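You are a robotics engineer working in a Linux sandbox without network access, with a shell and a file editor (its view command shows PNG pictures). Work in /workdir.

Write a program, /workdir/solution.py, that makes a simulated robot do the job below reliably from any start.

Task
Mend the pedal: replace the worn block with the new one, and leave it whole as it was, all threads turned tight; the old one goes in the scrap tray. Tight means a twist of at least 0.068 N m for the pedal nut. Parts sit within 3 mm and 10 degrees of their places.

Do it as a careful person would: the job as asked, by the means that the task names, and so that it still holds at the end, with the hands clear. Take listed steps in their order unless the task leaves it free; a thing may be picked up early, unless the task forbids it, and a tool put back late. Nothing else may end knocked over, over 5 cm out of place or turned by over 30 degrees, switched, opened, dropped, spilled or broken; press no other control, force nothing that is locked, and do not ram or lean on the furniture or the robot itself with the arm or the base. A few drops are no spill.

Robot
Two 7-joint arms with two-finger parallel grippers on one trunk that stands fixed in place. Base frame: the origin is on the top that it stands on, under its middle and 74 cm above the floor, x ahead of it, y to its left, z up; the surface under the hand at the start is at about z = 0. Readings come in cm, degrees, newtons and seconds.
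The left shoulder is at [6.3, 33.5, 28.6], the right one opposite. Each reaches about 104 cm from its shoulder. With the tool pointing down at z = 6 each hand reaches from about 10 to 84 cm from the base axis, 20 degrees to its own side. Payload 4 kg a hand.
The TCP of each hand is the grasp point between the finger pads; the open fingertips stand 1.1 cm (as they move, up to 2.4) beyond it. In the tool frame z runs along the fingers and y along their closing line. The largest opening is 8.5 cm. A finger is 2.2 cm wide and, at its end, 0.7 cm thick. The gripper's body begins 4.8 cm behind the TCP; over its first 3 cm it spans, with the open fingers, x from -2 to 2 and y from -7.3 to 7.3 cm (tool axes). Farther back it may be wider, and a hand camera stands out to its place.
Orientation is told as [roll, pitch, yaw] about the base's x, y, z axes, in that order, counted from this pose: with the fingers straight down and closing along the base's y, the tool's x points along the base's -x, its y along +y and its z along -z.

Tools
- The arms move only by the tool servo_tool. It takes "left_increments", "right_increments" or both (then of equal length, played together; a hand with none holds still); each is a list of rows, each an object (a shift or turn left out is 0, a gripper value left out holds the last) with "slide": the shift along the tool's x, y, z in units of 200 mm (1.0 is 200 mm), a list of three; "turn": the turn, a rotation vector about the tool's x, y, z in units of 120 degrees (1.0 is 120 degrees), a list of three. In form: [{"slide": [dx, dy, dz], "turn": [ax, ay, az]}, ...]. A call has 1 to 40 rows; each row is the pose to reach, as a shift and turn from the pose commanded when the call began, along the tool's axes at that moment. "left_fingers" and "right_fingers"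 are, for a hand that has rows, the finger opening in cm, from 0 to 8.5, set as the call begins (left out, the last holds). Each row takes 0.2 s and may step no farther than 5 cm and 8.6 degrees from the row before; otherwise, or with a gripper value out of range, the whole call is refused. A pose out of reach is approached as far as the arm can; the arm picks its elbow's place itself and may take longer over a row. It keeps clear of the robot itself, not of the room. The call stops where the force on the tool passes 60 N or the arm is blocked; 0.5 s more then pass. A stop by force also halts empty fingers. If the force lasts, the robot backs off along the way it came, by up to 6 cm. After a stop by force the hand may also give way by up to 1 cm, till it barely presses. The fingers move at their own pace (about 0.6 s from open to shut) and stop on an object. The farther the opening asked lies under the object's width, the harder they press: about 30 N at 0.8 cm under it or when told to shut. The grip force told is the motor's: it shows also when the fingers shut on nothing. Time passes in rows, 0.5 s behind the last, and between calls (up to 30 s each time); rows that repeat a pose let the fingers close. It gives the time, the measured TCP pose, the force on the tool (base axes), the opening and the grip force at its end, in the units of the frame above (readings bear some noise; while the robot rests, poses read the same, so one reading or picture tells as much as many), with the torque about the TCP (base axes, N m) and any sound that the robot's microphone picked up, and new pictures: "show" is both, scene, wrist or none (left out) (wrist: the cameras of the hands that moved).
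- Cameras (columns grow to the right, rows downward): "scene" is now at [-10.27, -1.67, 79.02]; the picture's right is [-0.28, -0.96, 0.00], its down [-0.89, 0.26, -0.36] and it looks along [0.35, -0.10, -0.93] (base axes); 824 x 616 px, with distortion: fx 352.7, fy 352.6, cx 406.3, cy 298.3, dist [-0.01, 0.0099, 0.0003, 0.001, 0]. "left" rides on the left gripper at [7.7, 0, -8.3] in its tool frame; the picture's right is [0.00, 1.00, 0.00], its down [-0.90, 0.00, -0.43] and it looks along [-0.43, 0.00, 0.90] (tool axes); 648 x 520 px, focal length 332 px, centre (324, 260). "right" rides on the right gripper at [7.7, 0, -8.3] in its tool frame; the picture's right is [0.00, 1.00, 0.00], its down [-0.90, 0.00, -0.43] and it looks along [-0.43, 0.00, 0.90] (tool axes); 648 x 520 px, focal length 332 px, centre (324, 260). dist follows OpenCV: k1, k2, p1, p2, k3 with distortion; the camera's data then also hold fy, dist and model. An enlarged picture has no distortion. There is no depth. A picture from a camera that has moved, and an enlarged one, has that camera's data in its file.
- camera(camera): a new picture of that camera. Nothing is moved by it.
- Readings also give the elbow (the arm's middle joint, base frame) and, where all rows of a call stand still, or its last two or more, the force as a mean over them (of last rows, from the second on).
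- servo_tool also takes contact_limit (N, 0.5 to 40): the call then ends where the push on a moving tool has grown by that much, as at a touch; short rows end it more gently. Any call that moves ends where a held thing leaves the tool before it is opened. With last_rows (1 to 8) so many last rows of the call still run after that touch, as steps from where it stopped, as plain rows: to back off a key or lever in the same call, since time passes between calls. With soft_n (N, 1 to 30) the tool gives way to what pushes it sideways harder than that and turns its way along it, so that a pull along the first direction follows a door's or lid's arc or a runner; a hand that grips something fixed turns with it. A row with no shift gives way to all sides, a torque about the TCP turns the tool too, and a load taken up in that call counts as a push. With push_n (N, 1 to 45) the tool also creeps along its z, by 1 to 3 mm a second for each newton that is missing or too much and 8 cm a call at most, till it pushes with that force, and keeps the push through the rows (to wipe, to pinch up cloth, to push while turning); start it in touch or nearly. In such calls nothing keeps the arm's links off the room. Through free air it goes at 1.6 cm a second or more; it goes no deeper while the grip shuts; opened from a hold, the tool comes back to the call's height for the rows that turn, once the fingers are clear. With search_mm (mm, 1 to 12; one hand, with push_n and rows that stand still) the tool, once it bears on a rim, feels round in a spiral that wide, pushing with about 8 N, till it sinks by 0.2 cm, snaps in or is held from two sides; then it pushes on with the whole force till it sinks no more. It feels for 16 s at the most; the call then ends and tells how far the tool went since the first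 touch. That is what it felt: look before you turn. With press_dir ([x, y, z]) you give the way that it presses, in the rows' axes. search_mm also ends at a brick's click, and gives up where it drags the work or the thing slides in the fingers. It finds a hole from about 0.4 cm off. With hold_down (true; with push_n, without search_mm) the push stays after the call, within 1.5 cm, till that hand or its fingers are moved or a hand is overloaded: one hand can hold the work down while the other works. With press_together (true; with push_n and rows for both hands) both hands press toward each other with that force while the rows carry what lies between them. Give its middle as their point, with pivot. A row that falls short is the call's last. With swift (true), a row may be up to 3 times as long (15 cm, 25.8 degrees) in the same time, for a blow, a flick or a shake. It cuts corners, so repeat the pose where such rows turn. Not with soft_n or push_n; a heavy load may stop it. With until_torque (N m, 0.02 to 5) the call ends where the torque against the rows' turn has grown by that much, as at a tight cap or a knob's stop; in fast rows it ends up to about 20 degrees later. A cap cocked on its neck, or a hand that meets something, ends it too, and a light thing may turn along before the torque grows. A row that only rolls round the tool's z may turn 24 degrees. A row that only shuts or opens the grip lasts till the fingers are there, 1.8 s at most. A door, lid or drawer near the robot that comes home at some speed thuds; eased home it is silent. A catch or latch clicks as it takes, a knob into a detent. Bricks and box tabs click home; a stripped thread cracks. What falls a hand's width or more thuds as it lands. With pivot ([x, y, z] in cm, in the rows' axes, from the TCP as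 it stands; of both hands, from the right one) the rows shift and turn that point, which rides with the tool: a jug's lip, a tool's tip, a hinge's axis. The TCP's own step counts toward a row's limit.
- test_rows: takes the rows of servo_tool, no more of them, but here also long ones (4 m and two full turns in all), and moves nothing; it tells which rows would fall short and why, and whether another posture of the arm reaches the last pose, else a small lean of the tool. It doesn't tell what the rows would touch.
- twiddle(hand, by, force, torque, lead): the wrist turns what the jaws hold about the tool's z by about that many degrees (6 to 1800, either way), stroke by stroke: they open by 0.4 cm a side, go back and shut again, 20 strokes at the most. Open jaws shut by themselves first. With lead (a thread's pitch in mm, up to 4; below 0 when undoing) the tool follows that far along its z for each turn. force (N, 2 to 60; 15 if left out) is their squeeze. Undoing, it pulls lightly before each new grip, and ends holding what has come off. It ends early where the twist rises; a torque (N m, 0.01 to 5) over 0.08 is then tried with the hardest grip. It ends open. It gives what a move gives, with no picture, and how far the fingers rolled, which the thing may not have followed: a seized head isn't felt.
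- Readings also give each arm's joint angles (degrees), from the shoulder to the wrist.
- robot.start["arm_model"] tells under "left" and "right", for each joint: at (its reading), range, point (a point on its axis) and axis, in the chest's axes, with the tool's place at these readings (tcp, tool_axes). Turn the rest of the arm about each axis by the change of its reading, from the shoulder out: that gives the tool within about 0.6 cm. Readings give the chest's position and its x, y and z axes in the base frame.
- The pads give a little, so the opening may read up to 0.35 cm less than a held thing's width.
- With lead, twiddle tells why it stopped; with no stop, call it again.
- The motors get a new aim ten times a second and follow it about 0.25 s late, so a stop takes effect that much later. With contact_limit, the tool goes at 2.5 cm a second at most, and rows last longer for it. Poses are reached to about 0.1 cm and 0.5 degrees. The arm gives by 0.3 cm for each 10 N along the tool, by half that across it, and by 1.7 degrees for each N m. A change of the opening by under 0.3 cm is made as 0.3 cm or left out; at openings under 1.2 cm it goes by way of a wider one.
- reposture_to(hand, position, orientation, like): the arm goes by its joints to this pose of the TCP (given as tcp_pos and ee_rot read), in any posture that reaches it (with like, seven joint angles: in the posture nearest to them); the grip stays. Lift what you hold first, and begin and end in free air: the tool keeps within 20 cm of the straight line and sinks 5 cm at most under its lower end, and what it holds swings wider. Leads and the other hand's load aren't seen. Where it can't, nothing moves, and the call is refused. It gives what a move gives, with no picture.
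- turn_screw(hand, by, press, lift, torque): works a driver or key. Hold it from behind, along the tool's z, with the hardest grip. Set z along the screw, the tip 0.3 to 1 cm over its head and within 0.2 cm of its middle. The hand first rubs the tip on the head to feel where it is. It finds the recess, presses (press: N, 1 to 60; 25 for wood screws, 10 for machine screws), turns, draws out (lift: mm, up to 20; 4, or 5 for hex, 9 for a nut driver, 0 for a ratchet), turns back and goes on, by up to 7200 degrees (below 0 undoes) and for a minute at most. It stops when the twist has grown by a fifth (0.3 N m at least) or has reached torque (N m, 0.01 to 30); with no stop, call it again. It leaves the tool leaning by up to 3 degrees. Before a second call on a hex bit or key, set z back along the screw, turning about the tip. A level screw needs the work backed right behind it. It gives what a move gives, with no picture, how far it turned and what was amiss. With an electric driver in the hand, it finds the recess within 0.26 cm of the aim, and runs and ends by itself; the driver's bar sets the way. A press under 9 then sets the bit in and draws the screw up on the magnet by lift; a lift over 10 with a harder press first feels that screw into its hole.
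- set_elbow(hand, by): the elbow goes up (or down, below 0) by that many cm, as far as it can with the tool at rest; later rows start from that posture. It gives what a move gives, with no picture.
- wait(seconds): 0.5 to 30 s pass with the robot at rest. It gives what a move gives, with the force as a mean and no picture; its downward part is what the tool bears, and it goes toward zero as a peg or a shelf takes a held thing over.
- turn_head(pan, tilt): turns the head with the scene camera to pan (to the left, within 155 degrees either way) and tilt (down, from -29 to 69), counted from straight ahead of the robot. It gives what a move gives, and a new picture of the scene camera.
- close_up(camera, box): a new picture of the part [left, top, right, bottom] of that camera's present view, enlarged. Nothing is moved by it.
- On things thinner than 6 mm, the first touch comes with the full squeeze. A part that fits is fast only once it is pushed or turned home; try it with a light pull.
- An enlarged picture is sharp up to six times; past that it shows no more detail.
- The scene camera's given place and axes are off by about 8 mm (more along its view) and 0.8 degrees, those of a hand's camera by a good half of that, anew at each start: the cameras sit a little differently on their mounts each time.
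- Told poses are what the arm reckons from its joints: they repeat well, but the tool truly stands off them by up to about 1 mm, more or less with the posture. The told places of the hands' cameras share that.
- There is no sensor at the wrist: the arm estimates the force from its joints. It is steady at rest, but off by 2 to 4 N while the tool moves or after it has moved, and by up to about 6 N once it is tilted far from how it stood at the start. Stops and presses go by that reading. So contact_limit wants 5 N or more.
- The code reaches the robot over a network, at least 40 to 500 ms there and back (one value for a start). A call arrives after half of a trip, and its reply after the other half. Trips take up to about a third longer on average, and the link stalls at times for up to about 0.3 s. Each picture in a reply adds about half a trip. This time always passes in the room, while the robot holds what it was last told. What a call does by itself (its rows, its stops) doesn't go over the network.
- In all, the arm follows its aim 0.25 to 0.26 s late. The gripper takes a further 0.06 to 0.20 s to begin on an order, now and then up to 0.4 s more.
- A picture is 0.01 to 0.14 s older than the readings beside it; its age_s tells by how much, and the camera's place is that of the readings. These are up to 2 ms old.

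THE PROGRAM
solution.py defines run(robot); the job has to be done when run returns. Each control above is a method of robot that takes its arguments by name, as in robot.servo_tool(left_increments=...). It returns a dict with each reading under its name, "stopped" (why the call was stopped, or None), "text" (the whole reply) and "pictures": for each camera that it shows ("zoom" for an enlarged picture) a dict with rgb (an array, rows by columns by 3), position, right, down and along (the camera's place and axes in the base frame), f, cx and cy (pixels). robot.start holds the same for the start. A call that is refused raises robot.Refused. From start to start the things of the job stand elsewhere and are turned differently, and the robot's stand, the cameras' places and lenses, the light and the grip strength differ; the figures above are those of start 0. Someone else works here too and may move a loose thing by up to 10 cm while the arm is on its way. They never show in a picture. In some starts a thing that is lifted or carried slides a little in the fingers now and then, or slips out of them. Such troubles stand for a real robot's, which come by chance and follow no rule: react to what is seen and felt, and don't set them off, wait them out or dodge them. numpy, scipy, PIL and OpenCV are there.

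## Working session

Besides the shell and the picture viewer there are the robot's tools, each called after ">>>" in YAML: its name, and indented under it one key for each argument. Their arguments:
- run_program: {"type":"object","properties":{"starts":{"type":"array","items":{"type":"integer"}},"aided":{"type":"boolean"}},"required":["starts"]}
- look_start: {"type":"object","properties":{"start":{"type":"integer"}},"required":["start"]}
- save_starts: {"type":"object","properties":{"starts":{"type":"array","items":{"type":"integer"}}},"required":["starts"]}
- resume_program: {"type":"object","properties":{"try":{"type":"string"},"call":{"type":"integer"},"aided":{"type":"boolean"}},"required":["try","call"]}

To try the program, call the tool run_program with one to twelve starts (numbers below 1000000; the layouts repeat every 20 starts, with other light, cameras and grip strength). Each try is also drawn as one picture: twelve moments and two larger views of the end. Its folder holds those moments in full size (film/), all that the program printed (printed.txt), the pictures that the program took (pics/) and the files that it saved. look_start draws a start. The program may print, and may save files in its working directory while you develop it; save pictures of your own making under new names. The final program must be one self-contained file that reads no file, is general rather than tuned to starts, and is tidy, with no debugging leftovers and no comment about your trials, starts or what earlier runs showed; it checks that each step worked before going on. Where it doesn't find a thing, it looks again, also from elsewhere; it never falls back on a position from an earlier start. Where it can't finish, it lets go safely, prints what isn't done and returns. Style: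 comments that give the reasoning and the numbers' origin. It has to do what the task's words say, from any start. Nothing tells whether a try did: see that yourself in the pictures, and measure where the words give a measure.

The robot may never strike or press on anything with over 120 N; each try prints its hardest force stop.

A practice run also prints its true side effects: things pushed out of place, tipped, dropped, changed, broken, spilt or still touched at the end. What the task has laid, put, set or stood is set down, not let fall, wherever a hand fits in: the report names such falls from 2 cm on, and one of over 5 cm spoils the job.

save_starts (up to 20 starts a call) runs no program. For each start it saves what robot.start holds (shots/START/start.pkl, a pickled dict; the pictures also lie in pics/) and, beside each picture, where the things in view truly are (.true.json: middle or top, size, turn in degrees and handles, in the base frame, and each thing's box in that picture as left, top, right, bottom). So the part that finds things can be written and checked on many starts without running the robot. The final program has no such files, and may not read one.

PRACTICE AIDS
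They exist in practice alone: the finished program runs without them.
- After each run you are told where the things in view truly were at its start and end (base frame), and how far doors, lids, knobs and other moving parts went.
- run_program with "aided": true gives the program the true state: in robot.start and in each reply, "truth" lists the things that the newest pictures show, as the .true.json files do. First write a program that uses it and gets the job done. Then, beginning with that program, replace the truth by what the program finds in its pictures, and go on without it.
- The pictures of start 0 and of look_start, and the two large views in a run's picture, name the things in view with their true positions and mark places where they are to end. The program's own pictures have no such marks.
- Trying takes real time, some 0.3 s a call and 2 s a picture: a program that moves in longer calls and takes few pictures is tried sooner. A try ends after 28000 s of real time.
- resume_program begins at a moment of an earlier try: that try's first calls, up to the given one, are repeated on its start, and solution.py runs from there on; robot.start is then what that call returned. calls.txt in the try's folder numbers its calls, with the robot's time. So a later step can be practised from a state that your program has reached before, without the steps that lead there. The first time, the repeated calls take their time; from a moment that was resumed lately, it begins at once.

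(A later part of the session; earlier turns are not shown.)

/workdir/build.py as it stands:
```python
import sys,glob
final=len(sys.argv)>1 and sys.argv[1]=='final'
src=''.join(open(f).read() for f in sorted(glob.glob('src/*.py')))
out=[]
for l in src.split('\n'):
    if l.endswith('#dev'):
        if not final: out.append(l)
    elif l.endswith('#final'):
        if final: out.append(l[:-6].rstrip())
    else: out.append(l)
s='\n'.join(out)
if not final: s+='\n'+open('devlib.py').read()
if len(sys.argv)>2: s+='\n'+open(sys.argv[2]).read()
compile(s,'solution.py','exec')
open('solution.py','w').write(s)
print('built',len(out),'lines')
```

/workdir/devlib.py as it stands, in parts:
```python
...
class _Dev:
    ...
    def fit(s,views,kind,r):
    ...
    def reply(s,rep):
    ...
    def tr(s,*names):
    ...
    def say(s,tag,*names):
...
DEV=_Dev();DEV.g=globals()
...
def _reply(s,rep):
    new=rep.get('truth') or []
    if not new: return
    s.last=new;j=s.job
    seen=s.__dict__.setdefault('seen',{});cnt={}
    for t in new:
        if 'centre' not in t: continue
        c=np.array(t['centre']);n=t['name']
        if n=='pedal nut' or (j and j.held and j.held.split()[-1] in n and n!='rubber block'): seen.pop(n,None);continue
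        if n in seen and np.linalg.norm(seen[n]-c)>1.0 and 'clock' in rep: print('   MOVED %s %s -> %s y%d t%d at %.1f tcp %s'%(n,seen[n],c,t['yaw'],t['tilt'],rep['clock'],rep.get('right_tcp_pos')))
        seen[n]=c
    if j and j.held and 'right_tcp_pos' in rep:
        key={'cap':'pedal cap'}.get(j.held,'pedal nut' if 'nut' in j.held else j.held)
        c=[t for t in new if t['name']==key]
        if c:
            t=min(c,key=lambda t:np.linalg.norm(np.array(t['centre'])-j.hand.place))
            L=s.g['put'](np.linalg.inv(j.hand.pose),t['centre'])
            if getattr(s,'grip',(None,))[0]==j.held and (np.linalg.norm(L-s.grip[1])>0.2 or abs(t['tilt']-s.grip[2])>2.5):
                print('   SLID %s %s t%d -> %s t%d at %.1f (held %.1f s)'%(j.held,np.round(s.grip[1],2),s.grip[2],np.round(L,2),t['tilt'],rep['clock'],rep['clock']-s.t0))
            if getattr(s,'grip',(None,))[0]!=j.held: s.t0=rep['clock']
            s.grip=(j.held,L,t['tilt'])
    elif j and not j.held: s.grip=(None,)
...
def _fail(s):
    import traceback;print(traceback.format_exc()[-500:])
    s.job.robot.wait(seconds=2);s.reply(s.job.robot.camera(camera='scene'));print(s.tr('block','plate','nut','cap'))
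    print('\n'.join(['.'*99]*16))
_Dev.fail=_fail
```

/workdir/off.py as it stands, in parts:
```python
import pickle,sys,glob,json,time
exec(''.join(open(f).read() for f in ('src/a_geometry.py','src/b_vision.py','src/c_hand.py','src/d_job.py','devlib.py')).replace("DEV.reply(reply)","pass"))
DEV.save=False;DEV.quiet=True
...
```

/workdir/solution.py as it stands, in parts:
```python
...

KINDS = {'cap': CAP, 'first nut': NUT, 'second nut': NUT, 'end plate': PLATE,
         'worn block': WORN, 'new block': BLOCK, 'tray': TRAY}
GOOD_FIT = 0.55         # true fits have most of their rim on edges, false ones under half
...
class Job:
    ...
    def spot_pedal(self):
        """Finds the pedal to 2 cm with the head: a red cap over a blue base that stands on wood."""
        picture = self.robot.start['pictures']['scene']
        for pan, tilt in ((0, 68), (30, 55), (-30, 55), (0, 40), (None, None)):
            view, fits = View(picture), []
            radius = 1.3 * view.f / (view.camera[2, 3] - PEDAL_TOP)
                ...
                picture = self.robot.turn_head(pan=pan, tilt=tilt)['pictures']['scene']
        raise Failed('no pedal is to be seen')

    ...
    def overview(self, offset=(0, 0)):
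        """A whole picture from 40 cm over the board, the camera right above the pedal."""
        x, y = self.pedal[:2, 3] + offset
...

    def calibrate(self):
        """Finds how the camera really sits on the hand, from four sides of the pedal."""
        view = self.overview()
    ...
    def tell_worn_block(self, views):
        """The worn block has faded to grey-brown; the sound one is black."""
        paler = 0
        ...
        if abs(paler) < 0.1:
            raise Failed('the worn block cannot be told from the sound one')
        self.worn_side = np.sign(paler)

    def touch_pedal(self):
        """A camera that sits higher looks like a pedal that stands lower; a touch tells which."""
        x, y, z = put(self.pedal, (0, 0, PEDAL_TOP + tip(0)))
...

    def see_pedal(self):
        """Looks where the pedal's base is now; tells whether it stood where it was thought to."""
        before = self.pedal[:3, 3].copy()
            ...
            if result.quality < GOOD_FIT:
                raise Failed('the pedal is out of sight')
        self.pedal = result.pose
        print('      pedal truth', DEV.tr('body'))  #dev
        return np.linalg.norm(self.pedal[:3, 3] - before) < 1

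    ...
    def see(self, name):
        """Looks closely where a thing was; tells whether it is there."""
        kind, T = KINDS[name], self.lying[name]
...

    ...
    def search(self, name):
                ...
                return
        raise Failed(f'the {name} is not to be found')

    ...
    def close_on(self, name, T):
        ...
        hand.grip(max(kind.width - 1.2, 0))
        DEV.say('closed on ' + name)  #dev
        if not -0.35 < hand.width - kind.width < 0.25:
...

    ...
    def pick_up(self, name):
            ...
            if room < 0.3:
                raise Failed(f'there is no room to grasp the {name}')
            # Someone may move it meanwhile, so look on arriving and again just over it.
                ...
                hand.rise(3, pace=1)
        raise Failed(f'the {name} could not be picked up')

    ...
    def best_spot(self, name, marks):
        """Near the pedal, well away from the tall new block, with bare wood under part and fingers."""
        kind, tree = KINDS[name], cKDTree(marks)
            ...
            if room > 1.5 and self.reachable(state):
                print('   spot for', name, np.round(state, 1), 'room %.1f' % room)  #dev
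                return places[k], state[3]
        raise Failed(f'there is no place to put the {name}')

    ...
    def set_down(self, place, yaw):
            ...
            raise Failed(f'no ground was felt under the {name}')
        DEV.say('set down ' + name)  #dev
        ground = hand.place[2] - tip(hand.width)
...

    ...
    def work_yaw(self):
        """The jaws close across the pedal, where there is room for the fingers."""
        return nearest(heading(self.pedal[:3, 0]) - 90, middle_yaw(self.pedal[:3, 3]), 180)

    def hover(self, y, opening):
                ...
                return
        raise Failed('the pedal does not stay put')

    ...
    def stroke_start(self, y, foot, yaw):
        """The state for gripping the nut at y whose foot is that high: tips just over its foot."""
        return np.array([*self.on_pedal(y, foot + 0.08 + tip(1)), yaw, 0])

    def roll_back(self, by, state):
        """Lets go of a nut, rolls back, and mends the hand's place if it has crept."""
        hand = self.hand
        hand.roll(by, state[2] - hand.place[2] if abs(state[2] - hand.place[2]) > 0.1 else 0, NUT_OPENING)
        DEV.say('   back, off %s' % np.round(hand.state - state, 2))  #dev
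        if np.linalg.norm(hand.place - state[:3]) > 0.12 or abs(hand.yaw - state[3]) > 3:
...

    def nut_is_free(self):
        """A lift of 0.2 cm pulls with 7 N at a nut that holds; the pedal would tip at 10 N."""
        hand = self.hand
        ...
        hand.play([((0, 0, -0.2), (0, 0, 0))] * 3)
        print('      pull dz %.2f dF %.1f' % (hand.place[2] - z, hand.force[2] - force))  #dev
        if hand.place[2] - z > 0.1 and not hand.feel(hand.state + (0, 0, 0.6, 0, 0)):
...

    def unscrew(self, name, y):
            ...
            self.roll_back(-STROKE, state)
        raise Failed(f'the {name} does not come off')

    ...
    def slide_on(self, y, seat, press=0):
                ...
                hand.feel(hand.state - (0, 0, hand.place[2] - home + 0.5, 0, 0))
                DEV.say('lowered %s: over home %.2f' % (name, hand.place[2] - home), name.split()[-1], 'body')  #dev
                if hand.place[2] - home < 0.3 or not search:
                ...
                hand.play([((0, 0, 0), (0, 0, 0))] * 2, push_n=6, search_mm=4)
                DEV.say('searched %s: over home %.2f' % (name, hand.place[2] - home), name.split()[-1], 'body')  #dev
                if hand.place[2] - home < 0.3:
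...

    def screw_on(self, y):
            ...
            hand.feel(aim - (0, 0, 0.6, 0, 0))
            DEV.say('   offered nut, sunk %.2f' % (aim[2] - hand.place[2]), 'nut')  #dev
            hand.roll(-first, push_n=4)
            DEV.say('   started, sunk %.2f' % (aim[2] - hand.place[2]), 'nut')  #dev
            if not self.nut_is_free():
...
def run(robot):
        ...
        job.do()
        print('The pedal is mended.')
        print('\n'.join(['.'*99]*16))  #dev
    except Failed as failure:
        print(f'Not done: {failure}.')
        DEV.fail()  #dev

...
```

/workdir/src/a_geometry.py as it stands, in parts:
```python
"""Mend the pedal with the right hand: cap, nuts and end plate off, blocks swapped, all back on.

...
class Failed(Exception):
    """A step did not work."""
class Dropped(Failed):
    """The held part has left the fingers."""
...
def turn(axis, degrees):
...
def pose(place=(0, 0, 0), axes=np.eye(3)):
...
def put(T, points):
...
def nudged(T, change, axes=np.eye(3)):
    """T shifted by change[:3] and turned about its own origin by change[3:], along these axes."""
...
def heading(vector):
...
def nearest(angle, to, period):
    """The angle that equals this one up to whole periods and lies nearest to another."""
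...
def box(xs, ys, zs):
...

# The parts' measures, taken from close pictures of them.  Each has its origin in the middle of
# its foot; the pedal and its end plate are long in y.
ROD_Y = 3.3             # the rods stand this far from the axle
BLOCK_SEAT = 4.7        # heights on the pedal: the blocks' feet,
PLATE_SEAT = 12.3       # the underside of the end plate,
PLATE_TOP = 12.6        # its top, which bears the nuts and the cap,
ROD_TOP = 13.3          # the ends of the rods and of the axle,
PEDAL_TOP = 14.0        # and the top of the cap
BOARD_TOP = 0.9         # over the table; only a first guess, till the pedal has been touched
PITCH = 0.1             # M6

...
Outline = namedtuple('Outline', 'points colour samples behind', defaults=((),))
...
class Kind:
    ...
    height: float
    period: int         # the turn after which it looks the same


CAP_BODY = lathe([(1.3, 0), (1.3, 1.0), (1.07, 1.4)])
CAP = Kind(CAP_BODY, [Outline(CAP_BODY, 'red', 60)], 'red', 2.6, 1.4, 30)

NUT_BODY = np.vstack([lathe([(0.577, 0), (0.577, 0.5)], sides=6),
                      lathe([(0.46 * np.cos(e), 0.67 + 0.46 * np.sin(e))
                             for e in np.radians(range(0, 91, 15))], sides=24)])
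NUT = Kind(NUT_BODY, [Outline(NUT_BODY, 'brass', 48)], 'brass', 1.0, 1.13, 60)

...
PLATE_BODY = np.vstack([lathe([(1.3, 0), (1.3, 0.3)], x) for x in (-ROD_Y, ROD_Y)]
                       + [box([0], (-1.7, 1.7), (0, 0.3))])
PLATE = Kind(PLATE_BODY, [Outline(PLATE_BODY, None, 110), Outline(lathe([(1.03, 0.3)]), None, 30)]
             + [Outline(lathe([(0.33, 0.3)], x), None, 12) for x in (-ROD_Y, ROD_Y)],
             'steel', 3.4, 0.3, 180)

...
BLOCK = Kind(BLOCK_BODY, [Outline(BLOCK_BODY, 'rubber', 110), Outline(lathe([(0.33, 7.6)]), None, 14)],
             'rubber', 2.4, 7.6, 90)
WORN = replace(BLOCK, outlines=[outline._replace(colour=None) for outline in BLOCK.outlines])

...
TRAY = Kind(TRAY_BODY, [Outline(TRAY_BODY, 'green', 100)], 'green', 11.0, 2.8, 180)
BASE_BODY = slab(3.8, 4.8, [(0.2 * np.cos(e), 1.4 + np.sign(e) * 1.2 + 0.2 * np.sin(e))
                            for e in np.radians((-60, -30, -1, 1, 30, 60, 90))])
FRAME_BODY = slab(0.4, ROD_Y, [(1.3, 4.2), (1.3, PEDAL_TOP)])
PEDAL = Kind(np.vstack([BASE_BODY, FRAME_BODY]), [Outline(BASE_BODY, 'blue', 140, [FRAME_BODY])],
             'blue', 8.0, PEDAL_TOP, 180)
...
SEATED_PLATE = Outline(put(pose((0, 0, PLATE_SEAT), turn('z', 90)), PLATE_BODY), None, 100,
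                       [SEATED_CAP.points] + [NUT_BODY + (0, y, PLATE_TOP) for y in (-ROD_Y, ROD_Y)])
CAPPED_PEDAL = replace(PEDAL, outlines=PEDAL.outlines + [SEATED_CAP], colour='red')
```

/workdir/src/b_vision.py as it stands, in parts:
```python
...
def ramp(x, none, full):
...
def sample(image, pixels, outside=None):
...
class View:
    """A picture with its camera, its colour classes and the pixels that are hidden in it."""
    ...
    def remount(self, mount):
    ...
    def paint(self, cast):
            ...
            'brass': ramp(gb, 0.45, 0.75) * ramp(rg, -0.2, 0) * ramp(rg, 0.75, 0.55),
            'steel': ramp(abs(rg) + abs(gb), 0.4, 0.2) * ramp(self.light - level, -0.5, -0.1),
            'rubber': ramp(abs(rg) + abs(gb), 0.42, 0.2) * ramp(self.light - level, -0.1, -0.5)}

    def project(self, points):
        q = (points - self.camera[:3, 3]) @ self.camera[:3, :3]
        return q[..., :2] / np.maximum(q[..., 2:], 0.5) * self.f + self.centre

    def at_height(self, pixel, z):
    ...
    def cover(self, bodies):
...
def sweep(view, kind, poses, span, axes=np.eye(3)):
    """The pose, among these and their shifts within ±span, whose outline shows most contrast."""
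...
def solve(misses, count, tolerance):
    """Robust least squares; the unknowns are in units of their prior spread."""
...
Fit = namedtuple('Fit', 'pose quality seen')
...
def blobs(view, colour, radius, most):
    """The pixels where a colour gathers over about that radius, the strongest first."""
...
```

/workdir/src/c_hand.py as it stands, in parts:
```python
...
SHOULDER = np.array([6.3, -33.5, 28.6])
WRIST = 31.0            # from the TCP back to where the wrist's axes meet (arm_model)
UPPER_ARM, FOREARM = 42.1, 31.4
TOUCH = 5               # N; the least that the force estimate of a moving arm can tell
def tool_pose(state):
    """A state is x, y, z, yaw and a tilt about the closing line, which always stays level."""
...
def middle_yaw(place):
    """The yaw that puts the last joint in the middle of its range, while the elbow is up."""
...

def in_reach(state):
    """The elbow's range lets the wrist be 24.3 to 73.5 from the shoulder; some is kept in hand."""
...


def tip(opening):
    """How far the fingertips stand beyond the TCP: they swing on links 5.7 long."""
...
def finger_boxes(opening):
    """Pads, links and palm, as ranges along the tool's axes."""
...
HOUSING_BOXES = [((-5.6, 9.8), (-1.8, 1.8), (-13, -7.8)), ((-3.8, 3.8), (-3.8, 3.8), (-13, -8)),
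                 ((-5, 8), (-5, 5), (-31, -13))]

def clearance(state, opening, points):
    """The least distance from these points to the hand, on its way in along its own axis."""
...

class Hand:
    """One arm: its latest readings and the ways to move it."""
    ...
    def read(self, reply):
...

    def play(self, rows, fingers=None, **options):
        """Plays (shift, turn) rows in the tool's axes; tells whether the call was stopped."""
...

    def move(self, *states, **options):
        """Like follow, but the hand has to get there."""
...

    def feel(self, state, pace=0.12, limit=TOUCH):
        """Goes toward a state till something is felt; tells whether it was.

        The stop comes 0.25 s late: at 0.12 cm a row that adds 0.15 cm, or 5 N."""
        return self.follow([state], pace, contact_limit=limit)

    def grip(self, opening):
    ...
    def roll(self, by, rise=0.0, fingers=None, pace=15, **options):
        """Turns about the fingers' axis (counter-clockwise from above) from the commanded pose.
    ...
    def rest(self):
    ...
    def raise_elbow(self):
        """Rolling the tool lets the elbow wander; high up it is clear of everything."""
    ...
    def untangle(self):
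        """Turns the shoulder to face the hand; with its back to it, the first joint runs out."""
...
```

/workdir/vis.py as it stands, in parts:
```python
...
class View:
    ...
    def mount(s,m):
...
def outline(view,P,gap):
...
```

```bash
cd /workdir; cp -r src src_v1; python3 - <<'E'
p='src/a_geometry.py';s=open(p).read()
s=s.replace("""    period: int         # the turn after which it looks the same
""","""    period: int         # the turn after which it looks the same
    grip: float = 0     # how far over its foot the fingertips hold it
    falls: tuple = ()   # the angles at which it comes to rest when it is tipped over
""")
s=s.replace("""CAP = Kind(CAP_BODY, [Outline(CAP_BODY, 'red', 60)], 'red', 2.6, 1.4, 30)""",
"""CAP = Kind(CAP_BODY, [Outline(CAP_BODY, 'red', 60)], 'red', 2.6, 1.4, 30, 0.4, (90, 180))""")
s=s.replace("""'brass', 1.0, 1.13, 60)""","""'brass', 1.0, 1.13, 60, 0, (90,))""")
s=s.replace("""             'steel', 3.4, 0.3, 180)""","""             'odd', 3.4, 0.3, 180)""")
s=s.replace("""             'rubber', 2.4, 7.6, 90)
WORN = replace(BLOCK, outlines=[outline._replace(colour=None) for outline in BLOCK.outlines])""",
"""             'rubber', 2.4, 7.6, 90, 5.6, (90,))
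WORN = replace(BLOCK, outlines=[outline._replace(colour=None) for outline in BLOCK.outlines], colour='odd')""")
s+='''

def resting(kind, place, yaw, tipped=0):
    """The pose of a part that lies on the ground with its middle over a place."""
    axes = turn('z', yaw) @ turn('y', -tipped)
    if kind is NUT and tipped:
        axes = axes @ turn('z', 30)             # it lies on a flat, not on a corner
    middle = axes[:, 2] * kind.height / 2
    return pose(np.array(place) - (middle[0], middle[1], (kind.body @ axes[2]).min()), axes)


def ground_under(kind, T):
    """The place on the ground under a part's middle."""
    return np.append(put(T, (0, 0, kind.height / 2))[:2], put(T, kind.body)[:, 2].min())


def on_end(T):
    return abs(T[2, 2]) > 0.85
'''
open(p,'w').write(s)

p='src/b_vision.py';s=open(p).read()
s=s.replace("""            'steel': ramp(abs(rg) + abs(gb), 0.4, 0.2) * ramp(self.light - level, -0.5, -0.1),
""","")
s=s.replace("""ramp(self.light - level, -0.1, -0.5)}
""","""ramp(self.light - level, -0.1, -0.5)}
        # Steel and faded rubber have no colour of their own: they only differ from what is round them.
        around = np.log(cv2.medianBlur(self.rgb.astype(np.uint8), 71).astype(np.float32) + 8)
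        change = self.log - around
        self.colours['odd'] = ramp(abs(change[..., 0] - change[..., 2]) + 0.3 * abs(change.mean(2)), 0.1, 0.35)
""")
open(p,'w').write(s)

p='src/c_hand.py';s=open(p).read()
s=s.replace("""WRIST = 31.0 ""","""LEFT_SHOULDER = SHOULDER * (1, -1, 1)
WRIST = 31.0 """)
a=s.index("def clearance(");b=s.index("class Hand:")
s=s[:a]+'''def hand_corners(opening):
    return np.vstack([box(*ranges) for ranges in finger_boxes(opening) + HOUSING_BOXES])


def clearance(state, opening, points):
    """The least distance from these points to the hand."""
    local = put(np.linalg.inv(tool_pose(state)), points)
    gaps = []
    for ranges in finger_boxes(opening) + HOUSING_BOXES:
        low, high = np.array(ranges, float).T
        gaps.append(np.linalg.norm(np.maximum(np.maximum(low - local, local - high), 0), axis=1).min())
    return min(gaps)


'''+s[b:]
a=s.index("    def play(self, rows");b=s.index("    def move(self, *states")
s=s[:a]+'''    def increments(self, rows):
        """(shift, turn) rows in the tool's axes, in the robot's units."""
        return {self.side + '_increments': [
            {'slide': [float(v) / 20 for v in shift], 'turn': [float(v) / 120 for v in spin]}
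            for shift, spin in rows]}

    def play(self, rows, fingers=None, **options):
        """Tells whether the call was stopped."""
        if fingers is not None:
            options[self.side + '_fingers'] = float(fingers)
        DEV.before(self, rows, options)  #dev
        self.read(self.robot.servo_tool(**self.increments(rows), **options))
        stop = self.reply['stopped'] or ''
        if stop and 'as much as was asked' not in stop: print('   STOP', stop)  #dev
        if 'heard' in self.reply['text']: print('   HEARD', [l for l in self.reply['text'].split('\\n') if 'heard' in l])  #dev
        if 'left the tool' in stop:
            raise Dropped('a part slipped out of the fingers')
        return bool(stop)

    def path(self, states, pace, swing):
        """Straight lines through these states, in steps of at most pace cm and swing degrees."""
        path = [self.state]
        for state in states:
            change = state - path[-1]
            count = max(np.linalg.norm(change[:3]) / pace, np.linalg.norm(change[3:]) / swing, 1)
            path += list(np.linspace(path[-1], state, int(np.ceil(count)) + 1)[1:])
        return path

    def rows_for(self, path):
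        rows, spin = [], np.zeros(3)
        for state in path:
            T = np.linalg.inv(self.pose) @ tool_pose(state)
            short = Rotation.from_matrix(T[:3, :3]).as_rotvec(degrees=True)
            long = short * (1 - 360 / max(np.linalg.norm(short), 1))    # the same turn, the other way
            spin = long if np.linalg.norm(long - spin) < np.linalg.norm(short - spin) - 90 else short
            rows.append((T[:3, 3], spin))
        return rows

    def can_follow(self, states):
        """Asks the robot, which also knows where its own body is in the way."""
        text = self.robot.test_rows(**self.increments(self.rows_for(self.path(states, 20, 40)[1:])))['text']
        if 'every row is in reach' not in text: print('   unreachable', np.round(states[-1], 1), text[28:150])  #dev
        return 'every row is in reach' in text

    def follow(self, states, pace=3.0, fingers=None, **options):
        """Goes through these states, by pace cm a row; tells whether it was stopped."""
        path = self.path(states, pace, 7.5)
        # The arm takes up a new aim only once it is 0.1 cm off, and solves big steps roughly:
        # a last row of about 0.4 cm brings it home best.
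        last = path[-1] - path[-2]
        size = max(np.linalg.norm(last[:3]) / 0.4, np.linalg.norm(last[3:]) / 2)
        if size > 2:
            path.insert(-1, path[-1] - last / size)
        return any(self.play(self.rows_for(path[first:first + 40]), fingers, **options)
                   for first in range(1, len(path), 40))

'''+s[b:]
s=s.replace('''    def feel(self, state, pace=0.12, limit=TOUCH):
        """Goes toward a state till something is felt; tells whether it was.

        The stop comes 0.25 s late: at 0.12 cm a row that adds 0.15 cm, or 5 N."""
        return self.follow([state], pace, contact_limit=limit)
''','''    def feel(self, z, pace=0.12, limit=TOUCH, over=None):
        """Goes straight up or down to a height, or till something is felt; tells whether it was.

        The stop comes 0.25 s late: at 0.12 cm a row that adds 0.15 cm, or 5 N."""
        state = np.array(self.state if over is None else over)
        state[2] = z
        return self.follow([state], pace, contact_limit=limit)
''')
open(p,'w').write(s)
E
cat > src/d_job.py <<'E'

# ---------------------------------------------------------------------------------------- the job

KINDS = {'cap': CAP, 'first nut': NUT, 'second nut': NUT, 'end plate': PLATE,
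         'worn block': WORN, 'new block': BLOCK, 'tray': TRAY}
GOOD_FIT = 0.55         # true fits have most of their rim on edges, false ones under half
NUT_OPENING = 1.7       # clears the nut's corners (1.15), while the fingers clear the axle
STROKE = 180            # a multiple of 60, so that the next grip meets flats again
LEAD = PITCH * STROKE / 360
TILTS = -30, 59         # with the fingertips on the ground, the housing still clears it by 1.5 cm


def outline_of(points):
    """Points every 0.5 cm round a body's footprint."""
    ring = cv2.convexHull(points[:, :2].astype(np.float32))[:, 0]
    ring = cv2.approxPolyDP(ring, 0.05, True)[:, 0]
    return np.vstack([np.linspace(a, b, int(np.linalg.norm(b - a) / 0.5) + 1, endpoint=False)
                      for a, b in zip(ring, np.roll(ring, -1, 0))])


def walls(points):
    """Points on upright walls round a body, as high as its top."""
    return np.array([(x, y, z) for x, y in outline_of(points) for z in np.arange(points[:, 2].max(), -1, -1.5)])


def turned(T, angles, axis=(0, 0, 1)):
    return [nudged(T, np.concatenate([np.zeros(3), angle * np.array(axis)])) for angle in angles]


def all_yaws(kind, place, tipped):
    if tipped % 180:
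        return [resting(kind, place, yaw, tipped) for yaw in range(0, 360, 10)]
    return [resting(kind, place, yaw, tipped) for yaw in range(0, kind.period, 30 if kind is CAP else 10)]


def tipping(kind, T):
    """Which of its ways to lie a part is nearest to."""
    angle = np.degrees(np.arccos(np.clip(T[2, 2], -1, 1)))
    return min((0, *kind.falls), key=lambda way: abs(way - angle))


def opening_for(kind):
    return kind.width + 1.6


def grasp(kind, T, yaw, tilt):
    """The state that grips a part at T near this yaw, and the part's pose once the jaws square it."""
    yaw = (nearest(heading(T[:3, 0]), yaw, kind.period) if on_end(T) else nearest(heading(T[:3, 2]), yaw, 180))
    tipped = tipping(kind, T)
    if not on_end(T) and kind.height < 5 and turn('z', yaw)[:, 0] @ T[:3, 2] > 0:
        tipped = -tipped                        # only a block's two ends are alike
    ground = ground_under(kind, T)
    T = resting(kind, ground, yaw, tipped)
    height = kind.grip if on_end(T) else kind.width / 2 - 0.5
    # A tilted finger stands on one corner: what is thin has to be taken near that corner.
    slope = max(np.sin(np.radians(abs(tilt))), 1e-6)
    aside = np.clip(1.1 - max(height, 0.2) / slope, 0, 0.7)
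    target = np.append(put(T, (0, 0, kind.grip + 0.3))[:2], ground[2] + max(height, (1.1 - aside) * slope))
    state = np.array([0, 0, 0, yaw, tilt], float)
    state[:3] = target - put(tool_pose(state), (-np.sign(tilt) * aside, 0, tip(kind.width)))
    return state, T


class Job:

    def __init__(self, robot):
        self.robot = robot
        self.hand = Hand(robot, 'right')
        self.lens = View(robot.start['pictures']['right'])  # for aiming enlarged pictures
        self.lens_on_tool = np.linalg.inv(self.hand.pose) @ self.lens.told
        self.mount, self.cast = np.zeros(6), np.zeros(2)    # the camera's errors of pose and colour
        self.pedal = None                                   # its pose
        self.seats = {}                                     # name -> y and height of its foot on the pedal
        self.seated = set()                                 # the names of the parts that are on it
        self.lying = {}                                     # name -> pose, of the loose things
        self.held, self.in_hand = None, None                # a name, and its pose in the tool's frame
        self.marks = np.zeros((0, 2))                       # where else the wood is not bare
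        self.leaflet = np.zeros((0, 3))
        DEV.job = self  #dev

    # ------------------------------------------------------------------------------------ looking

    def look(self, points=None, hide=()):
        """A picture from the hand, enlarged to show these points; the fingers are masked."""
        hand = self.hand
        if points is None:
            picture = DEV.got(self.robot.camera(camera='right'))['pictures']['right']  #dev
            picture = self.robot.camera(camera='right')['pictures']['right']  #final
        else:
            self.lens.told = hand.pose @ self.lens_on_tool
            self.lens.remount(self.mount)
            size = np.array(self.lens.rgb.shape[1::-1])
            pixels = np.clip(self.lens.project(points), 0, size)
            low, high = pixels.min(0) - 10, pixels.max(0) + 10
            half = size / 2 / np.clip((size / (high - low)).min(), 1, 6)
            middle = np.clip((low + high) / 2, half, size - half)
            corners = [int(round(v)) for v in (*(middle - half), *(middle + half))]
            picture = DEV.got(self.robot.close_up(camera='right', box=corners))['pictures']['zoom']  #dev
            picture = self.robot.close_up(camera='right', box=corners)['pictures']['zoom']  #final
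        view = View(picture, self.mount, self.cast)
        fingers = [put(hand.pose, box(*ranges)) for ranges in finger_boxes(hand.width)]
        view.hidden = view.cover(fingers + list(hide))
        DEV.keep(picture)  #dev
        return view

    def on_pedal(self, y, z):
        return put(self.pedal, (0, y, z))

    def pedal_bodies(self):
        return [put(self.pedal, BASE_BODY), put(self.pedal, FRAME_BODY)]

    def loose_bodies(self, *but):
        return [put(T, KINDS[name].body) for name, T in self.lying.items() if name not in but]

    def load(self):
        return [put(self.hand.pose @ self.in_hand, KINDS[self.held].body)] if self.held else []

    def look_alikes(self, name):
        """What may hide a thing or be taken for it.  Red and brass stand out even on the pedal."""
        bodies = self.load() + self.loose_bodies(name, 'tray')
        if KINDS[name] in (CAP, NUT):
            return bodies + [NUT_BODY + self.on_pedal(*self.seats[nut]) for nut in self.seated if KINDS[nut] is NUT]
        return bodies + self.pedal_bodies()[name != 'tray':]

    def find_pedal(self, view):
        """The best fits for a red cap over a blue base that stands on wood, the best first."""
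        radius, fits = 1.3 * view.f / (view.camera[2, 3] - PEDAL_TOP), []
        for pixel in blobs(view, 'red', radius, 12):
            x, y, _ = view.at_height(pixel, BOARD_TOP + PEDAL_TOP - 0.5)
            if 5 < x < 70 and abs(y) < 60:
                poses = turned(pose((x, y, BOARD_TOP)), range(-90, 90, 10))
                start = sweep(view, CAPPED_PEDAL, poses, (1, 1, 0))
                fits.append(fit([view], CAPPED_PEDAL, start, (1, 1, 1, 1, 1, 10)))
        best = max(fits, key=lambda result: result.quality, default=None)
        if best and best.quality > 0.65:
            self.pedal = pose((*best.pose[:2, 3], BOARD_TOP), turn('z', nearest(heading(best.pose[:3, 0]), 0, 180)))
            return True
        return False

    def spot_pedal(self):
        """Finds the pedal to 2 cm with the head."""
        if not self.find_pedal(View(self.robot.start['pictures']['scene'])) and not any(
                self.find_pedal(View(self.robot.turn_head(pan=pan, tilt=tilt)['pictures']['scene']))
                for pan, tilt in ((0, 68), (30, 55), (-30, 55), (0, 40))):
            raise Failed('no pedal is to be seen')

    def park_left_hand(self):
        """Out to the left, and so high that its upper arm leans away from the board."""
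        left = Hand(self.robot, 'left')
        goal = np.array([26, max(self.pedal[1, 3] + 48, 46), 50, *left.state[3:]])
        left.follow([goal])
        print('   left parked', left.place, left.joints, left.reply['left_elbow'])  #dev
        if np.linalg.norm(left.place - goal[:3]) > 3:
            left.read(self.robot.reposture_to(hand='left', position=goal[:3].tolist(), orientation=[0, 0, 0]))
        self.hand.read(left.reply)

    def overview(self, offset=(0, 0), yaw=0):
        """A whole picture from 40 cm over the board, the camera right above the pedal."""
        state = np.array([*(self.pedal[:2, 3] + offset + 6 * turn('z', yaw)[:2, 0]), 33, yaw, 0])
        for _ in range(20):
            if in_reach(state) and np.linalg.norm(state[:2] - LEFT_SHOULDER[:2]) > 20:
                break
            state[:2] += 0.1 * ((30, 0) - state[:2])
        self.travel(state, fingers=None if self.held else 8.5)
        return self.look(hide=self.load())

    def calibrate(self):
        """Finds how the camera really sits on the hand, from four sides of the pedal."""
        view = self.overview()
        if not self.find_pedal(view):
            return False
        around = put(self.pedal, box((-6.5, -5.5, 5.5, 6.5), np.arange(-6, 7), [0]))
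        wood = sample(view.log, view.project(around)[None])[0]
        self.cast = np.median(wood[:, :2] - wood[:, 1:], 0) - View.WOOD
        place, yaw = self.pedal[:3, 3], heading(self.pedal[:3, 0])
        whole = replace(CAPPED_PEDAL, outlines=CAPPED_PEDAL.outlines + [SEATED_PLATE])
        views, edges = [], []
        for side, ahead, z in ((0, 0, 21), (-90, 4, 24), (-180, 0, 21), (-270, 0, 22), (-90, 0, 20)):
            state = np.array([*(place[:2] + ahead * turn('z', yaw + side)[:2, 0]), z, yaw + side, 0])
            if not self.hand.can_follow(self.route(state)):
                continue
            self.travel(state)
            view = self.look(put(self.pedal, PEDAL.body * (1.3, 1.2, 1)))
            T = sweep(view, CAPPED_PEDAL, [self.pedal], (2, 2, 0))
            T = sweep(view, CAPPED_PEDAL, turned(T, (-2, 0, 2)), (0.6, 0.6, 1.2))
            T = fit([view], CAPPED_PEDAL, T, (1, 1, 1, 1, 1, 2)).pose
            result = fit([view], whole, T, (1, 1, 1, 1, 1, 2))
            if result.quality > GOOD_FIT:
                found = view.edges(whole, result.pose, 3)
                views.append(view)
                edges.append(found[found[:, 6] > 0])
        if len(views) < 3:
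            return False
        # The pedal stands level at its nominal height; the camera is off by some mm and half a degree.
        spread = np.array([2, 2, 0, 0, 0, 3, 0.6, 0.6, 0.6, 0.6, 0.6, 0.6])

        def misses(x):
            for each in views:
                each.remount((x * spread)[6:])
            T = nudged(self.pedal, (x * spread)[:6])
            return np.concatenate([each.misses(e, T) for each, e in zip(views, edges)])

        x = solve(misses, 12, 20)
        x += solve(lambda more: misses(x + more), 12, 1)
        print('   cal', np.round(x * spread, 2), 'misses', np.percentile(abs(misses(x)), [50, 85]).round(2), 'cast', self.cast.round(2))  #dev
        if np.percentile(abs(misses(x)), 85) > 3:           # the pedal has been moved meanwhile
            return False
        self.pedal, self.mount = nudged(self.pedal, (x * spread)[:6]), (x * spread)[6:]
        self.tell_worn_block(views)
        return self.touch_pedal()

    def tell_worn_block(self, views):
        """The worn block has faded to grey-brown; the sound one is black."""
        paler = 0
        for view in views:
            across = put(np.linalg.inv(self.pedal), view.camera[:3, 3])[0]
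            if abs(across) > 5:
                for side in (-1, 1):
                    face = box([1.2 * np.sign(across)], side * ROD_Y + np.linspace(-0.9, 0.9, 7),
                               BLOCK_SEAT + np.linspace(1, 6, 11))
                    paler += side * np.median(sample(view.light, view.project(put(self.pedal, face))[None]))
        print('   paler', paler)  #dev
        if abs(paler) < 0.1:
            raise Failed('the worn block cannot be told from the sound one')
        y = np.sign(paler) * ROD_Y
        self.seats = {'cap': (0, PLATE_TOP), 'first nut': (y, PLATE_TOP), 'second nut': (-y, PLATE_TOP),
                      'end plate': (0, PLATE_SEAT), 'worn block': (y, BLOCK_SEAT), 'new block': (y, BLOCK_SEAT)}
        self.seated = set(self.seats) - {'new block'}

    def touch_top(self, y, height):
        """Feels with shut fingers how much higher than thought a place on the pedal is."""
        hand = self.hand
        state = np.array([*self.on_pedal(y, height + tip(0)), hand.yaw, 0])
        hand.move(state + (0, 0, 1.2, 0, 0), fingers=0)
        hand.feel(state[2] - 1.2)
        error = hand.place[2] - state[2]
        DEV.say('touched top, error %.2f' % error)  #dev
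        hand.rise(2.5)
        return error

    def touch_pedal(self):
        """A camera that sits higher looks like a pedal that stands lower; a touch tells which."""
        error = self.touch_top(0, PEDAL_TOP)
        if abs(error) > 1:
            return False
        self.pedal[2, 3] += error
        self.mount[:3] += self.lens_on_tool[:3, :3].T @ (0, 0, -error)
        # The leaflet stands behind the board, which ends 10 cm past the pedal, and leans back by 20 degrees.
        self.leaflet = self.pedal[:3, 3] + [(10 + 0.36 * h, y, h) for h in range(-1, 27) for y in range(-36, 37, 2)]
        return True

    def see_pedal(self):
        """Looks where the pedal's base is now; tells whether it stood where it was thought to."""
        before = self.pedal[:3, 3].copy()
        for span in (0.6, 3, 12):
            if span > 5:
                view = self.overview()
            else:
                view = self.look(put(self.pedal, BASE_BODY * (1 + span / 4, 1 + span / 5, 1)), self.load())
            start = sweep(view, PEDAL, turned(self.pedal, span * np.arange(-4, 5)), (span, span, 0))
            result = fit([view], PEDAL, start, (1, 1, 0, 0, 0, 5))
            print('      pedal truth', DEV.tr('body'))  #dev
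            if result.quality > 0.7 and result.seen > 0.2:
                self.pedal = result.pose
                return span < 5 and np.linalg.norm(self.pedal[:3, 3] - before) < 1
        raise Failed('the pedal is out of sight')

    def upright_tilt(self):
        """The hand's tilt at which the held part stands upright."""
        return nearest(np.degrees(np.arctan2(self.in_hand[0, 2], -self.in_hand[2, 2])), 45, 360)

    def see_held(self):
        """Measures where the part sits in the fingers; tells whether it is held squarely."""
        kind, tool = KINDS[self.held], self.hand.pose
        if self.hand.width < kind.width - 0.5:
            raise Dropped(f'the {self.held} is gone from the fingers')
        expected, axes = tool @ self.in_hand, tool[:3, :3]
        view = self.look(put(expected, box((-0.5, 0.5), [0], (-0.5, 0.2))[:, None] + kind.body * 1.15).reshape(-1, 3))
        # The jaws leave it three ways to move: along them, down and round their closing line.
        spin = 8 if kind is PLATE else 0.5
        start = sweep(view, kind, turned(expected, spin * np.linspace(-1, 1, 9 if kind is PLATE else 1), axes[:, 2]),
                      (0.8, 0, 0), axes)
        firm = fit([view], kind, start, (0.5, 0.05, 0.05, 0.5, 0.3, spin), axes)
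        pads = put(tool, (0, 0, tip(kind.width) - 0.5))
        swings = [pose(pads) @ T @ pose(-pads) @ firm.pose for T in turned(np.eye(4), range(-24, 25, 3), axes[:, 1])]
        loose = fit([view], kind, sweep(view, kind, swings, (0.8, 0, 0.8), axes), (0.5, 0.05, 0.5, 0.5, 8, spin), axes)
        change = np.linalg.inv(firm.pose) @ loose.pose
        slid = loose.quality >= firm.quality and (change[2, 2] < np.cos(np.radians(4)) or abs(change[2, 3]) > 0.25)
        for tag, T in (('before', expected), ('firm', firm.pose), ('loose', loose.pose)): print('      in hand', tag, DEV.rel(tool, T), 'SLIDSEEN' * int(slid and tag == 'loose'))  #dev
        print('      truth', DEV.held_truth())  #dev
        best = loose if slid else firm
        if best.quality > 0.4:
            self.in_hand = np.linalg.inv(tool) @ best.pose
        drop = self.in_hand[2, 3] - tip(kind.width) - kind.grip
        return best.quality > 0.4 and abs(self.upright_tilt()) < 3 and abs(drop) < 0.25 and abs(self.in_hand[0, 3]) < 0.6

    def examine(self, name, place, span, ways):
        """Looks closely at a place for a thing that lies in one of these ways, the likeliest first."""
        kind = KINDS[name]
        poses = [all_yaws(kind, place, way) for way in ways]
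        extent = np.vstack([put(T, kind.body) for each in poses for T in each[::3]])
        view = self.look((extent[:, None] + box((-span, span), (-span, span), [0])).reshape(-1, 3), self.look_alikes(name))
        fits = [fit([view], kind, sweep(view, kind, each, (span, span, 0)), (1, 1, 0.7, 3, 3, 10)) for each in poses]
        print('      truth', DEV.tr(name.split()[-1]))  #dev
        return max((result for result in fits if result.seen > 0.3), default=Fit(None, 0, 0),
                   key=lambda result: result.quality + 0.1 * (result is fits[0]))

    def see(self, name):
        """Looks closely where a thing was; tells whether it is there."""
        kind, T = KINDS[name], self.lying.pop(name)
        ways = sorted((0, *kind.falls), key=lambda way: way != tipping(kind, T))
        result = self.examine(name, ground_under(kind, T), 1.5, ways)
        if result.quality > GOOD_FIT:
            self.lying[name] = result.pose
        return name in self.lying

    def pick_out(self, view, name):
        """Examines what looks like a thing in a whole picture; tells whether it was found."""
        kind, masked, fits = KINDS[name], view.hidden, []
        view.hidden = np.maximum(masked, view.cover(self.look_alikes(name)))
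        radius = kind.width / 2 * view.f / (view.camera[2, 3] - self.pedal[2, 3])
        pixels = blobs(view, kind.colour, radius, 30)
        view.hidden = masked
        for pixel in pixels:
            # A small part may have come to lie on top of the pedal or on its base.
            for level, extent in ((PLATE_TOP, (1.7, 4.6)), (BASE_TOP, (4, 5)), (0, (np.inf, np.inf))):
                place = view.at_height(pixel, self.pedal[2, 3] + level + min(kind.height, 4) / 2)
                place[2] = self.pedal[2, 3] + level
                if (np.all(abs(put(np.linalg.inv(self.pedal), place)[:2]) < extent) and len(fits) < 10
                        and place[0] < self.leaflet[:, 0].min() + 2 and in_reach(np.array([*place[:2], 9, middle_yaw(place), 0]), 6)):
                    span = max(1, np.ptp(kind.body, axis=0).max() / 2.5)
                    fits.append(self.examine(name, place, span, (0, *kind.falls)))
            if fits and fits[-1].quality > 0.85:
                break
        best = max(fits, key=lambda result: result.quality, default=Fit(None, 0, 0))
        if best.quality > GOOD_FIT + 0.1:
            self.lying[name] = best.pose
        return best.quality > GOOD_FIT + 0.1

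    def search(self, name):
        """Looks for a thing from above, and from other places if need be; tells whether it was found."""
        self.lying.pop(name, None)
        return any(self.pick_out(self.overview(offset, yaw), name) for offset, yaw in (
            ((0, 0), 0), ((4, 0), -180), ((0, 14), 0), ((0, -14), 0), ((8, 0), 0), ((-8, 0), -180)))

    def survey(self):
        """Notes where the tray and the new block are, and where else the wood is not bare."""
        view = self.overview()
        for name in {'tray', 'new block'} - self.seated - {self.held}:
            if not (name in self.lying and self.see(name) or self.pick_out(view, name)):
                if not self.search(name):
                    raise Failed(f'the {name} is not to be found')
                view = self.overview()
        xs, ys = np.arange(-16, 14, 0.25), np.arange(-40, 40, 0.25)
        grid = (box(xs, ys, [0]) + self.pedal[:3, 3]).reshape(len(xs), len(ys), 3)
        pixels = view.project(grid)
        light = sample(view.light, pixels)
        marks = abs(light - cv2.medianBlur(light, 5)) > 0.1                               # print
        marks |= cv2.morphologyEx(light, cv2.MORPH_GRADIENT, np.ones((3, 3))) > 0.3       # edges
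        marks |= sample(view.colours['wood'], pixels) < 0.2
        marks &= sample(view.cover(self.loose_bodies('tray')), pixels) < 0.5
        marks |= sample(np.maximum(view.hidden, view.cover(self.pedal_bodies())), pixels, outside=1) > 0.5
        DEV.bare(view, pixels, marks)  #dev
        self.marks = grid[marks][:, :2]

    # ------------------------------------------------------------------------------------- moving

    def hang(self, state):
        """How far the lowest point of the hand and its load is under the TCP."""
        points = hand_corners(self.hand.width)
        if self.held:
            points = np.vstack([points, put(self.in_hand, KINDS[self.held].body)])
        return state[2] - put(tool_pose(state), points)[:, 2].min()

    def route(self, goal):
        """Up, across 2 cm over the pedal, and down.  Far out the arm cannot reach that high."""
        here = self.hand.state
        count = max(np.linalg.norm(goal[:2] - here[:2]) / 8, abs(goal[4] - here[4]) / 20)
        route = [here]
        for state in np.linspace(here, goal, int(count) + 2):
            lowest = state[2]
            state[2] = max(lowest, self.pedal[2, 3] + PEDAL_TOP + 2 + max(self.hang(state), tip(0)))
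            while state[2] > lowest and wrist_distance(state) > 72.5:
                state[2] -= 0.5
            if np.abs(state - route[-1]).max() > 0.2 and np.abs(state - goal).max() > 0.2:
                route.append(state)
        return route[1:] + [goal]

    def travel(self, goal, fingers=None):
        self.hand.untangle()
        self.hand.move(*self.route(goal), fingers=fingers)
        self.hand.raise_elbow()

    def obstacles(self, *but):
        return np.vstack([walls(body) for body in self.pedal_bodies() + self.loose_bodies(*but)] + [self.leaflet])

    # ------------------------------------------------------------------- picking up, setting down

    def best_grasp(self, name, tried):
        """Room for the hand counts most; then an upright hand, or one that can stand the part up."""
        kind, T, options = KINDS[name], self.lying[name], []
        points = self.obstacles(name)
        if ground_under(kind, T)[2] > self.pedal[2, 3] + PLATE_SEAT - 1:      # on top of the pedal
            points = self.leaflet
        for yaw, tilt in product(range(-330, 90, 30), (0, -15, 15, -30, 30)):
            state, squared = grasp(kind, T, yaw, tilt)
            if in_reach(state) and not any(np.allclose(state, option[1]) for option in options):
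                room = clearance(state, opening_for(kind), points)
                standing = tipping(kind, T) == 0 or kind is WORN
                rights = on_end(squared) or turn('z', state[3])[:, 0] @ squared[:3, 2] < 0
                merit = (min(room, 1.2) + 0.2 * min(room, 3) - abs(state[3] - middle_yaw(state)) / 500
                         - (abs(tilt) / 20 if standing else 0.7 * (not rights or tilt != TILTS[0]))
                         - sum(np.abs(state - other)[3:].max() < 10 for other in tried))
                if room > 0.2:
                    options.append((merit, state, room))
        for _, state, room in sorted(options, key=lambda option: -option[0]):
            over = state + (0, 0, self.over(kind, T, state), 0, 0)
            if self.hand.can_follow(self.route(over) + [state]):
                print('   grasp', name, np.round(state, 1), 'room %.1f' % room)  #dev
                return state
        raise Failed(f'there is no room to grasp the {name}')

    def over(self, kind, T, state):
        """The rise from a grasp that brings the fingertips 1.5 cm over the part."""
        return put(T, kind.body)[:, 2].max() + 1.5 + self.hang(state) - state[2]

    def close_on(self, name, T):
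        """Shuts the fingers on a part at T; tells whether they hold it."""
        kind, hand = KINDS[name], self.hand
        hand.grip(max(kind.width - 1.2, 0))
        DEV.say('closed on ' + name)  #dev
        if not -0.35 < hand.width - kind.width < 0.25:
            return False
        self.held, self.in_hand = name, np.linalg.inv(hand.pose) @ T
        self.in_hand[1, 3] = 0                  # the jaws have centred it
        self.lying.pop(name, None)
        self.seated.discard(name)
        return True

    def release(self):
        kind, self.held = KINDS[self.held], None
        self.hand.grip(NUT_OPENING if kind is NUT else kind.width + 1)

    def try_grasp(self, name, state):
        """Goes for a loose part; tells whether it is in the hand and lifted."""
        kind, hand = KINDS[name], self.hand
        # Someone may move it meanwhile, so look on arriving and again just over it.
        for farther in (7, 0):
            goal = state + (0, 0, self.over(kind, self.lying[name], state), 0, 0)
            while farther > 0 and wrist_distance(goal + (0, 0, farther, 0, 0)) > 72.5:
                farther -= 1
            goal[2] += farther
            if hand.width > 8 or np.abs(hand.state - goal)[[0, 1, 3, 4]].max() > 3:
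                self.travel(goal, fingers=opening_for(kind))
            else:
                hand.move(goal, fingers=opening_for(kind))
            if not self.see(name):
                return False
            state, T = grasp(kind, self.lying[name], *state[3:])
        ground = ground_under(kind, T)[2]
        hand.move(state + (0, 0, self.over(kind, T, state) - 0.8, 0, 0))
        if kind.height > 5 and on_end(T):
            blocked = hand.feel(state[2], pace=0.5, over=state)
        else:
            # What lies low is taken at a known height over the ground, which the fingertips feel.
            touching = ground + self.hang(state)
            blocked = (hand.feel(touching + 0.7, pace=0.5, over=state) or not hand.feel(touching - 1.5, over=state))
            error = hand.place[2] - touching
            DEV.say('touched ground, error %.2f' % error)  #dev
            T[2, 3] += error
            state[2] += error
            if not blocked and state[2] - hand.place[2] > 0.3:
                hand.move(state)
        if not blocked and self.close_on(name, T):
            hand.rise(2.5, pace=1)
            return True
        hand.grip(opening_for(kind))
        hand.rise(3, pace=1)
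        return False

    def pick_up(self, name):
        """Takes a part from wherever it is: from where it lies, else from its seat."""
        tried = []
        for _ in range(6):
            if name in self.seated or not (name in self.lying or self.search(name)):
                if self.take_off(name):
                    return
                self.seated.discard(name)
            else:
                tried.append(self.best_grasp(name, tried))
                if self.try_grasp(name, tried[-1]):
                    return
        raise Failed(f'the {name} could not be picked up')

    def state_for(self, place, yaw, tilt):
        """The state in which the held part stands on a place, or the fingers do if they reach lower."""
        state = np.array([0, 0, 0, yaw, tilt], float)
        state[:3] = place - ground_under(KINDS[self.held], tool_pose(state) @ self.in_hand)
        state[2] = max(state[2], place[2] + self.hang(state))
        return state

    def putting_tilt(self):
        """The tilt that stands the held part up, or tips it on to its side if it is upside down.
        A part that was gripped the wrong way round for that is put down as it lay."""
        tilt = self.upright_tilt()
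        for way in (0, 90, -90, 180):
            if TILTS[0] - 10 < tilt - way < TILTS[1] + 10 and (way or KINDS[self.held] is not WORN or tilt < 40):
                return np.clip(tilt - way, *TILTS)
        return 0

    def best_spot(self, name, state_at, marks):
        """Near the pedal, well away from the tall new block, with bare wood under part and fingers."""
        kind, opening = KINDS[name], opening_for(KINDS[name])
        tree = cKDTree(np.vstack([marks] + [outline_of(body) for body in self.loose_bodies()]))
        points = self.obstacles()
        places = self.pedal[:3, 3] + box(np.arange(-11, 9), np.arange(-34, 35), [0])
        places = places[(tree.query(places[:, :2])[0] > kind.width / 2 + 0.4)
                        & (np.linalg.norm(places[:, :2] - LEFT_SHOULDER[:2], axis=1) > 18)]
        cost = np.linalg.norm(places - self.pedal[:3, 3], axis=1)
        if 'new block' in self.lying:
            cost += np.maximum(12 - np.linalg.norm(places - self.lying['new block'][:3, 3], axis=1), 0)
        options = []
        for yaw in range(-300, 90, 30):
            state, part = state_at(np.zeros(3), yaw)
            fingers = put(tool_pose(state), box((-1.1, 1.1), (-opening / 2 - 1, opening / 2 + 1), [tip(opening)]))
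            bare = tree.query(places[:, None, :2] + np.vstack([outline_of(part), outline_of(fingers)]))[0].min(1)
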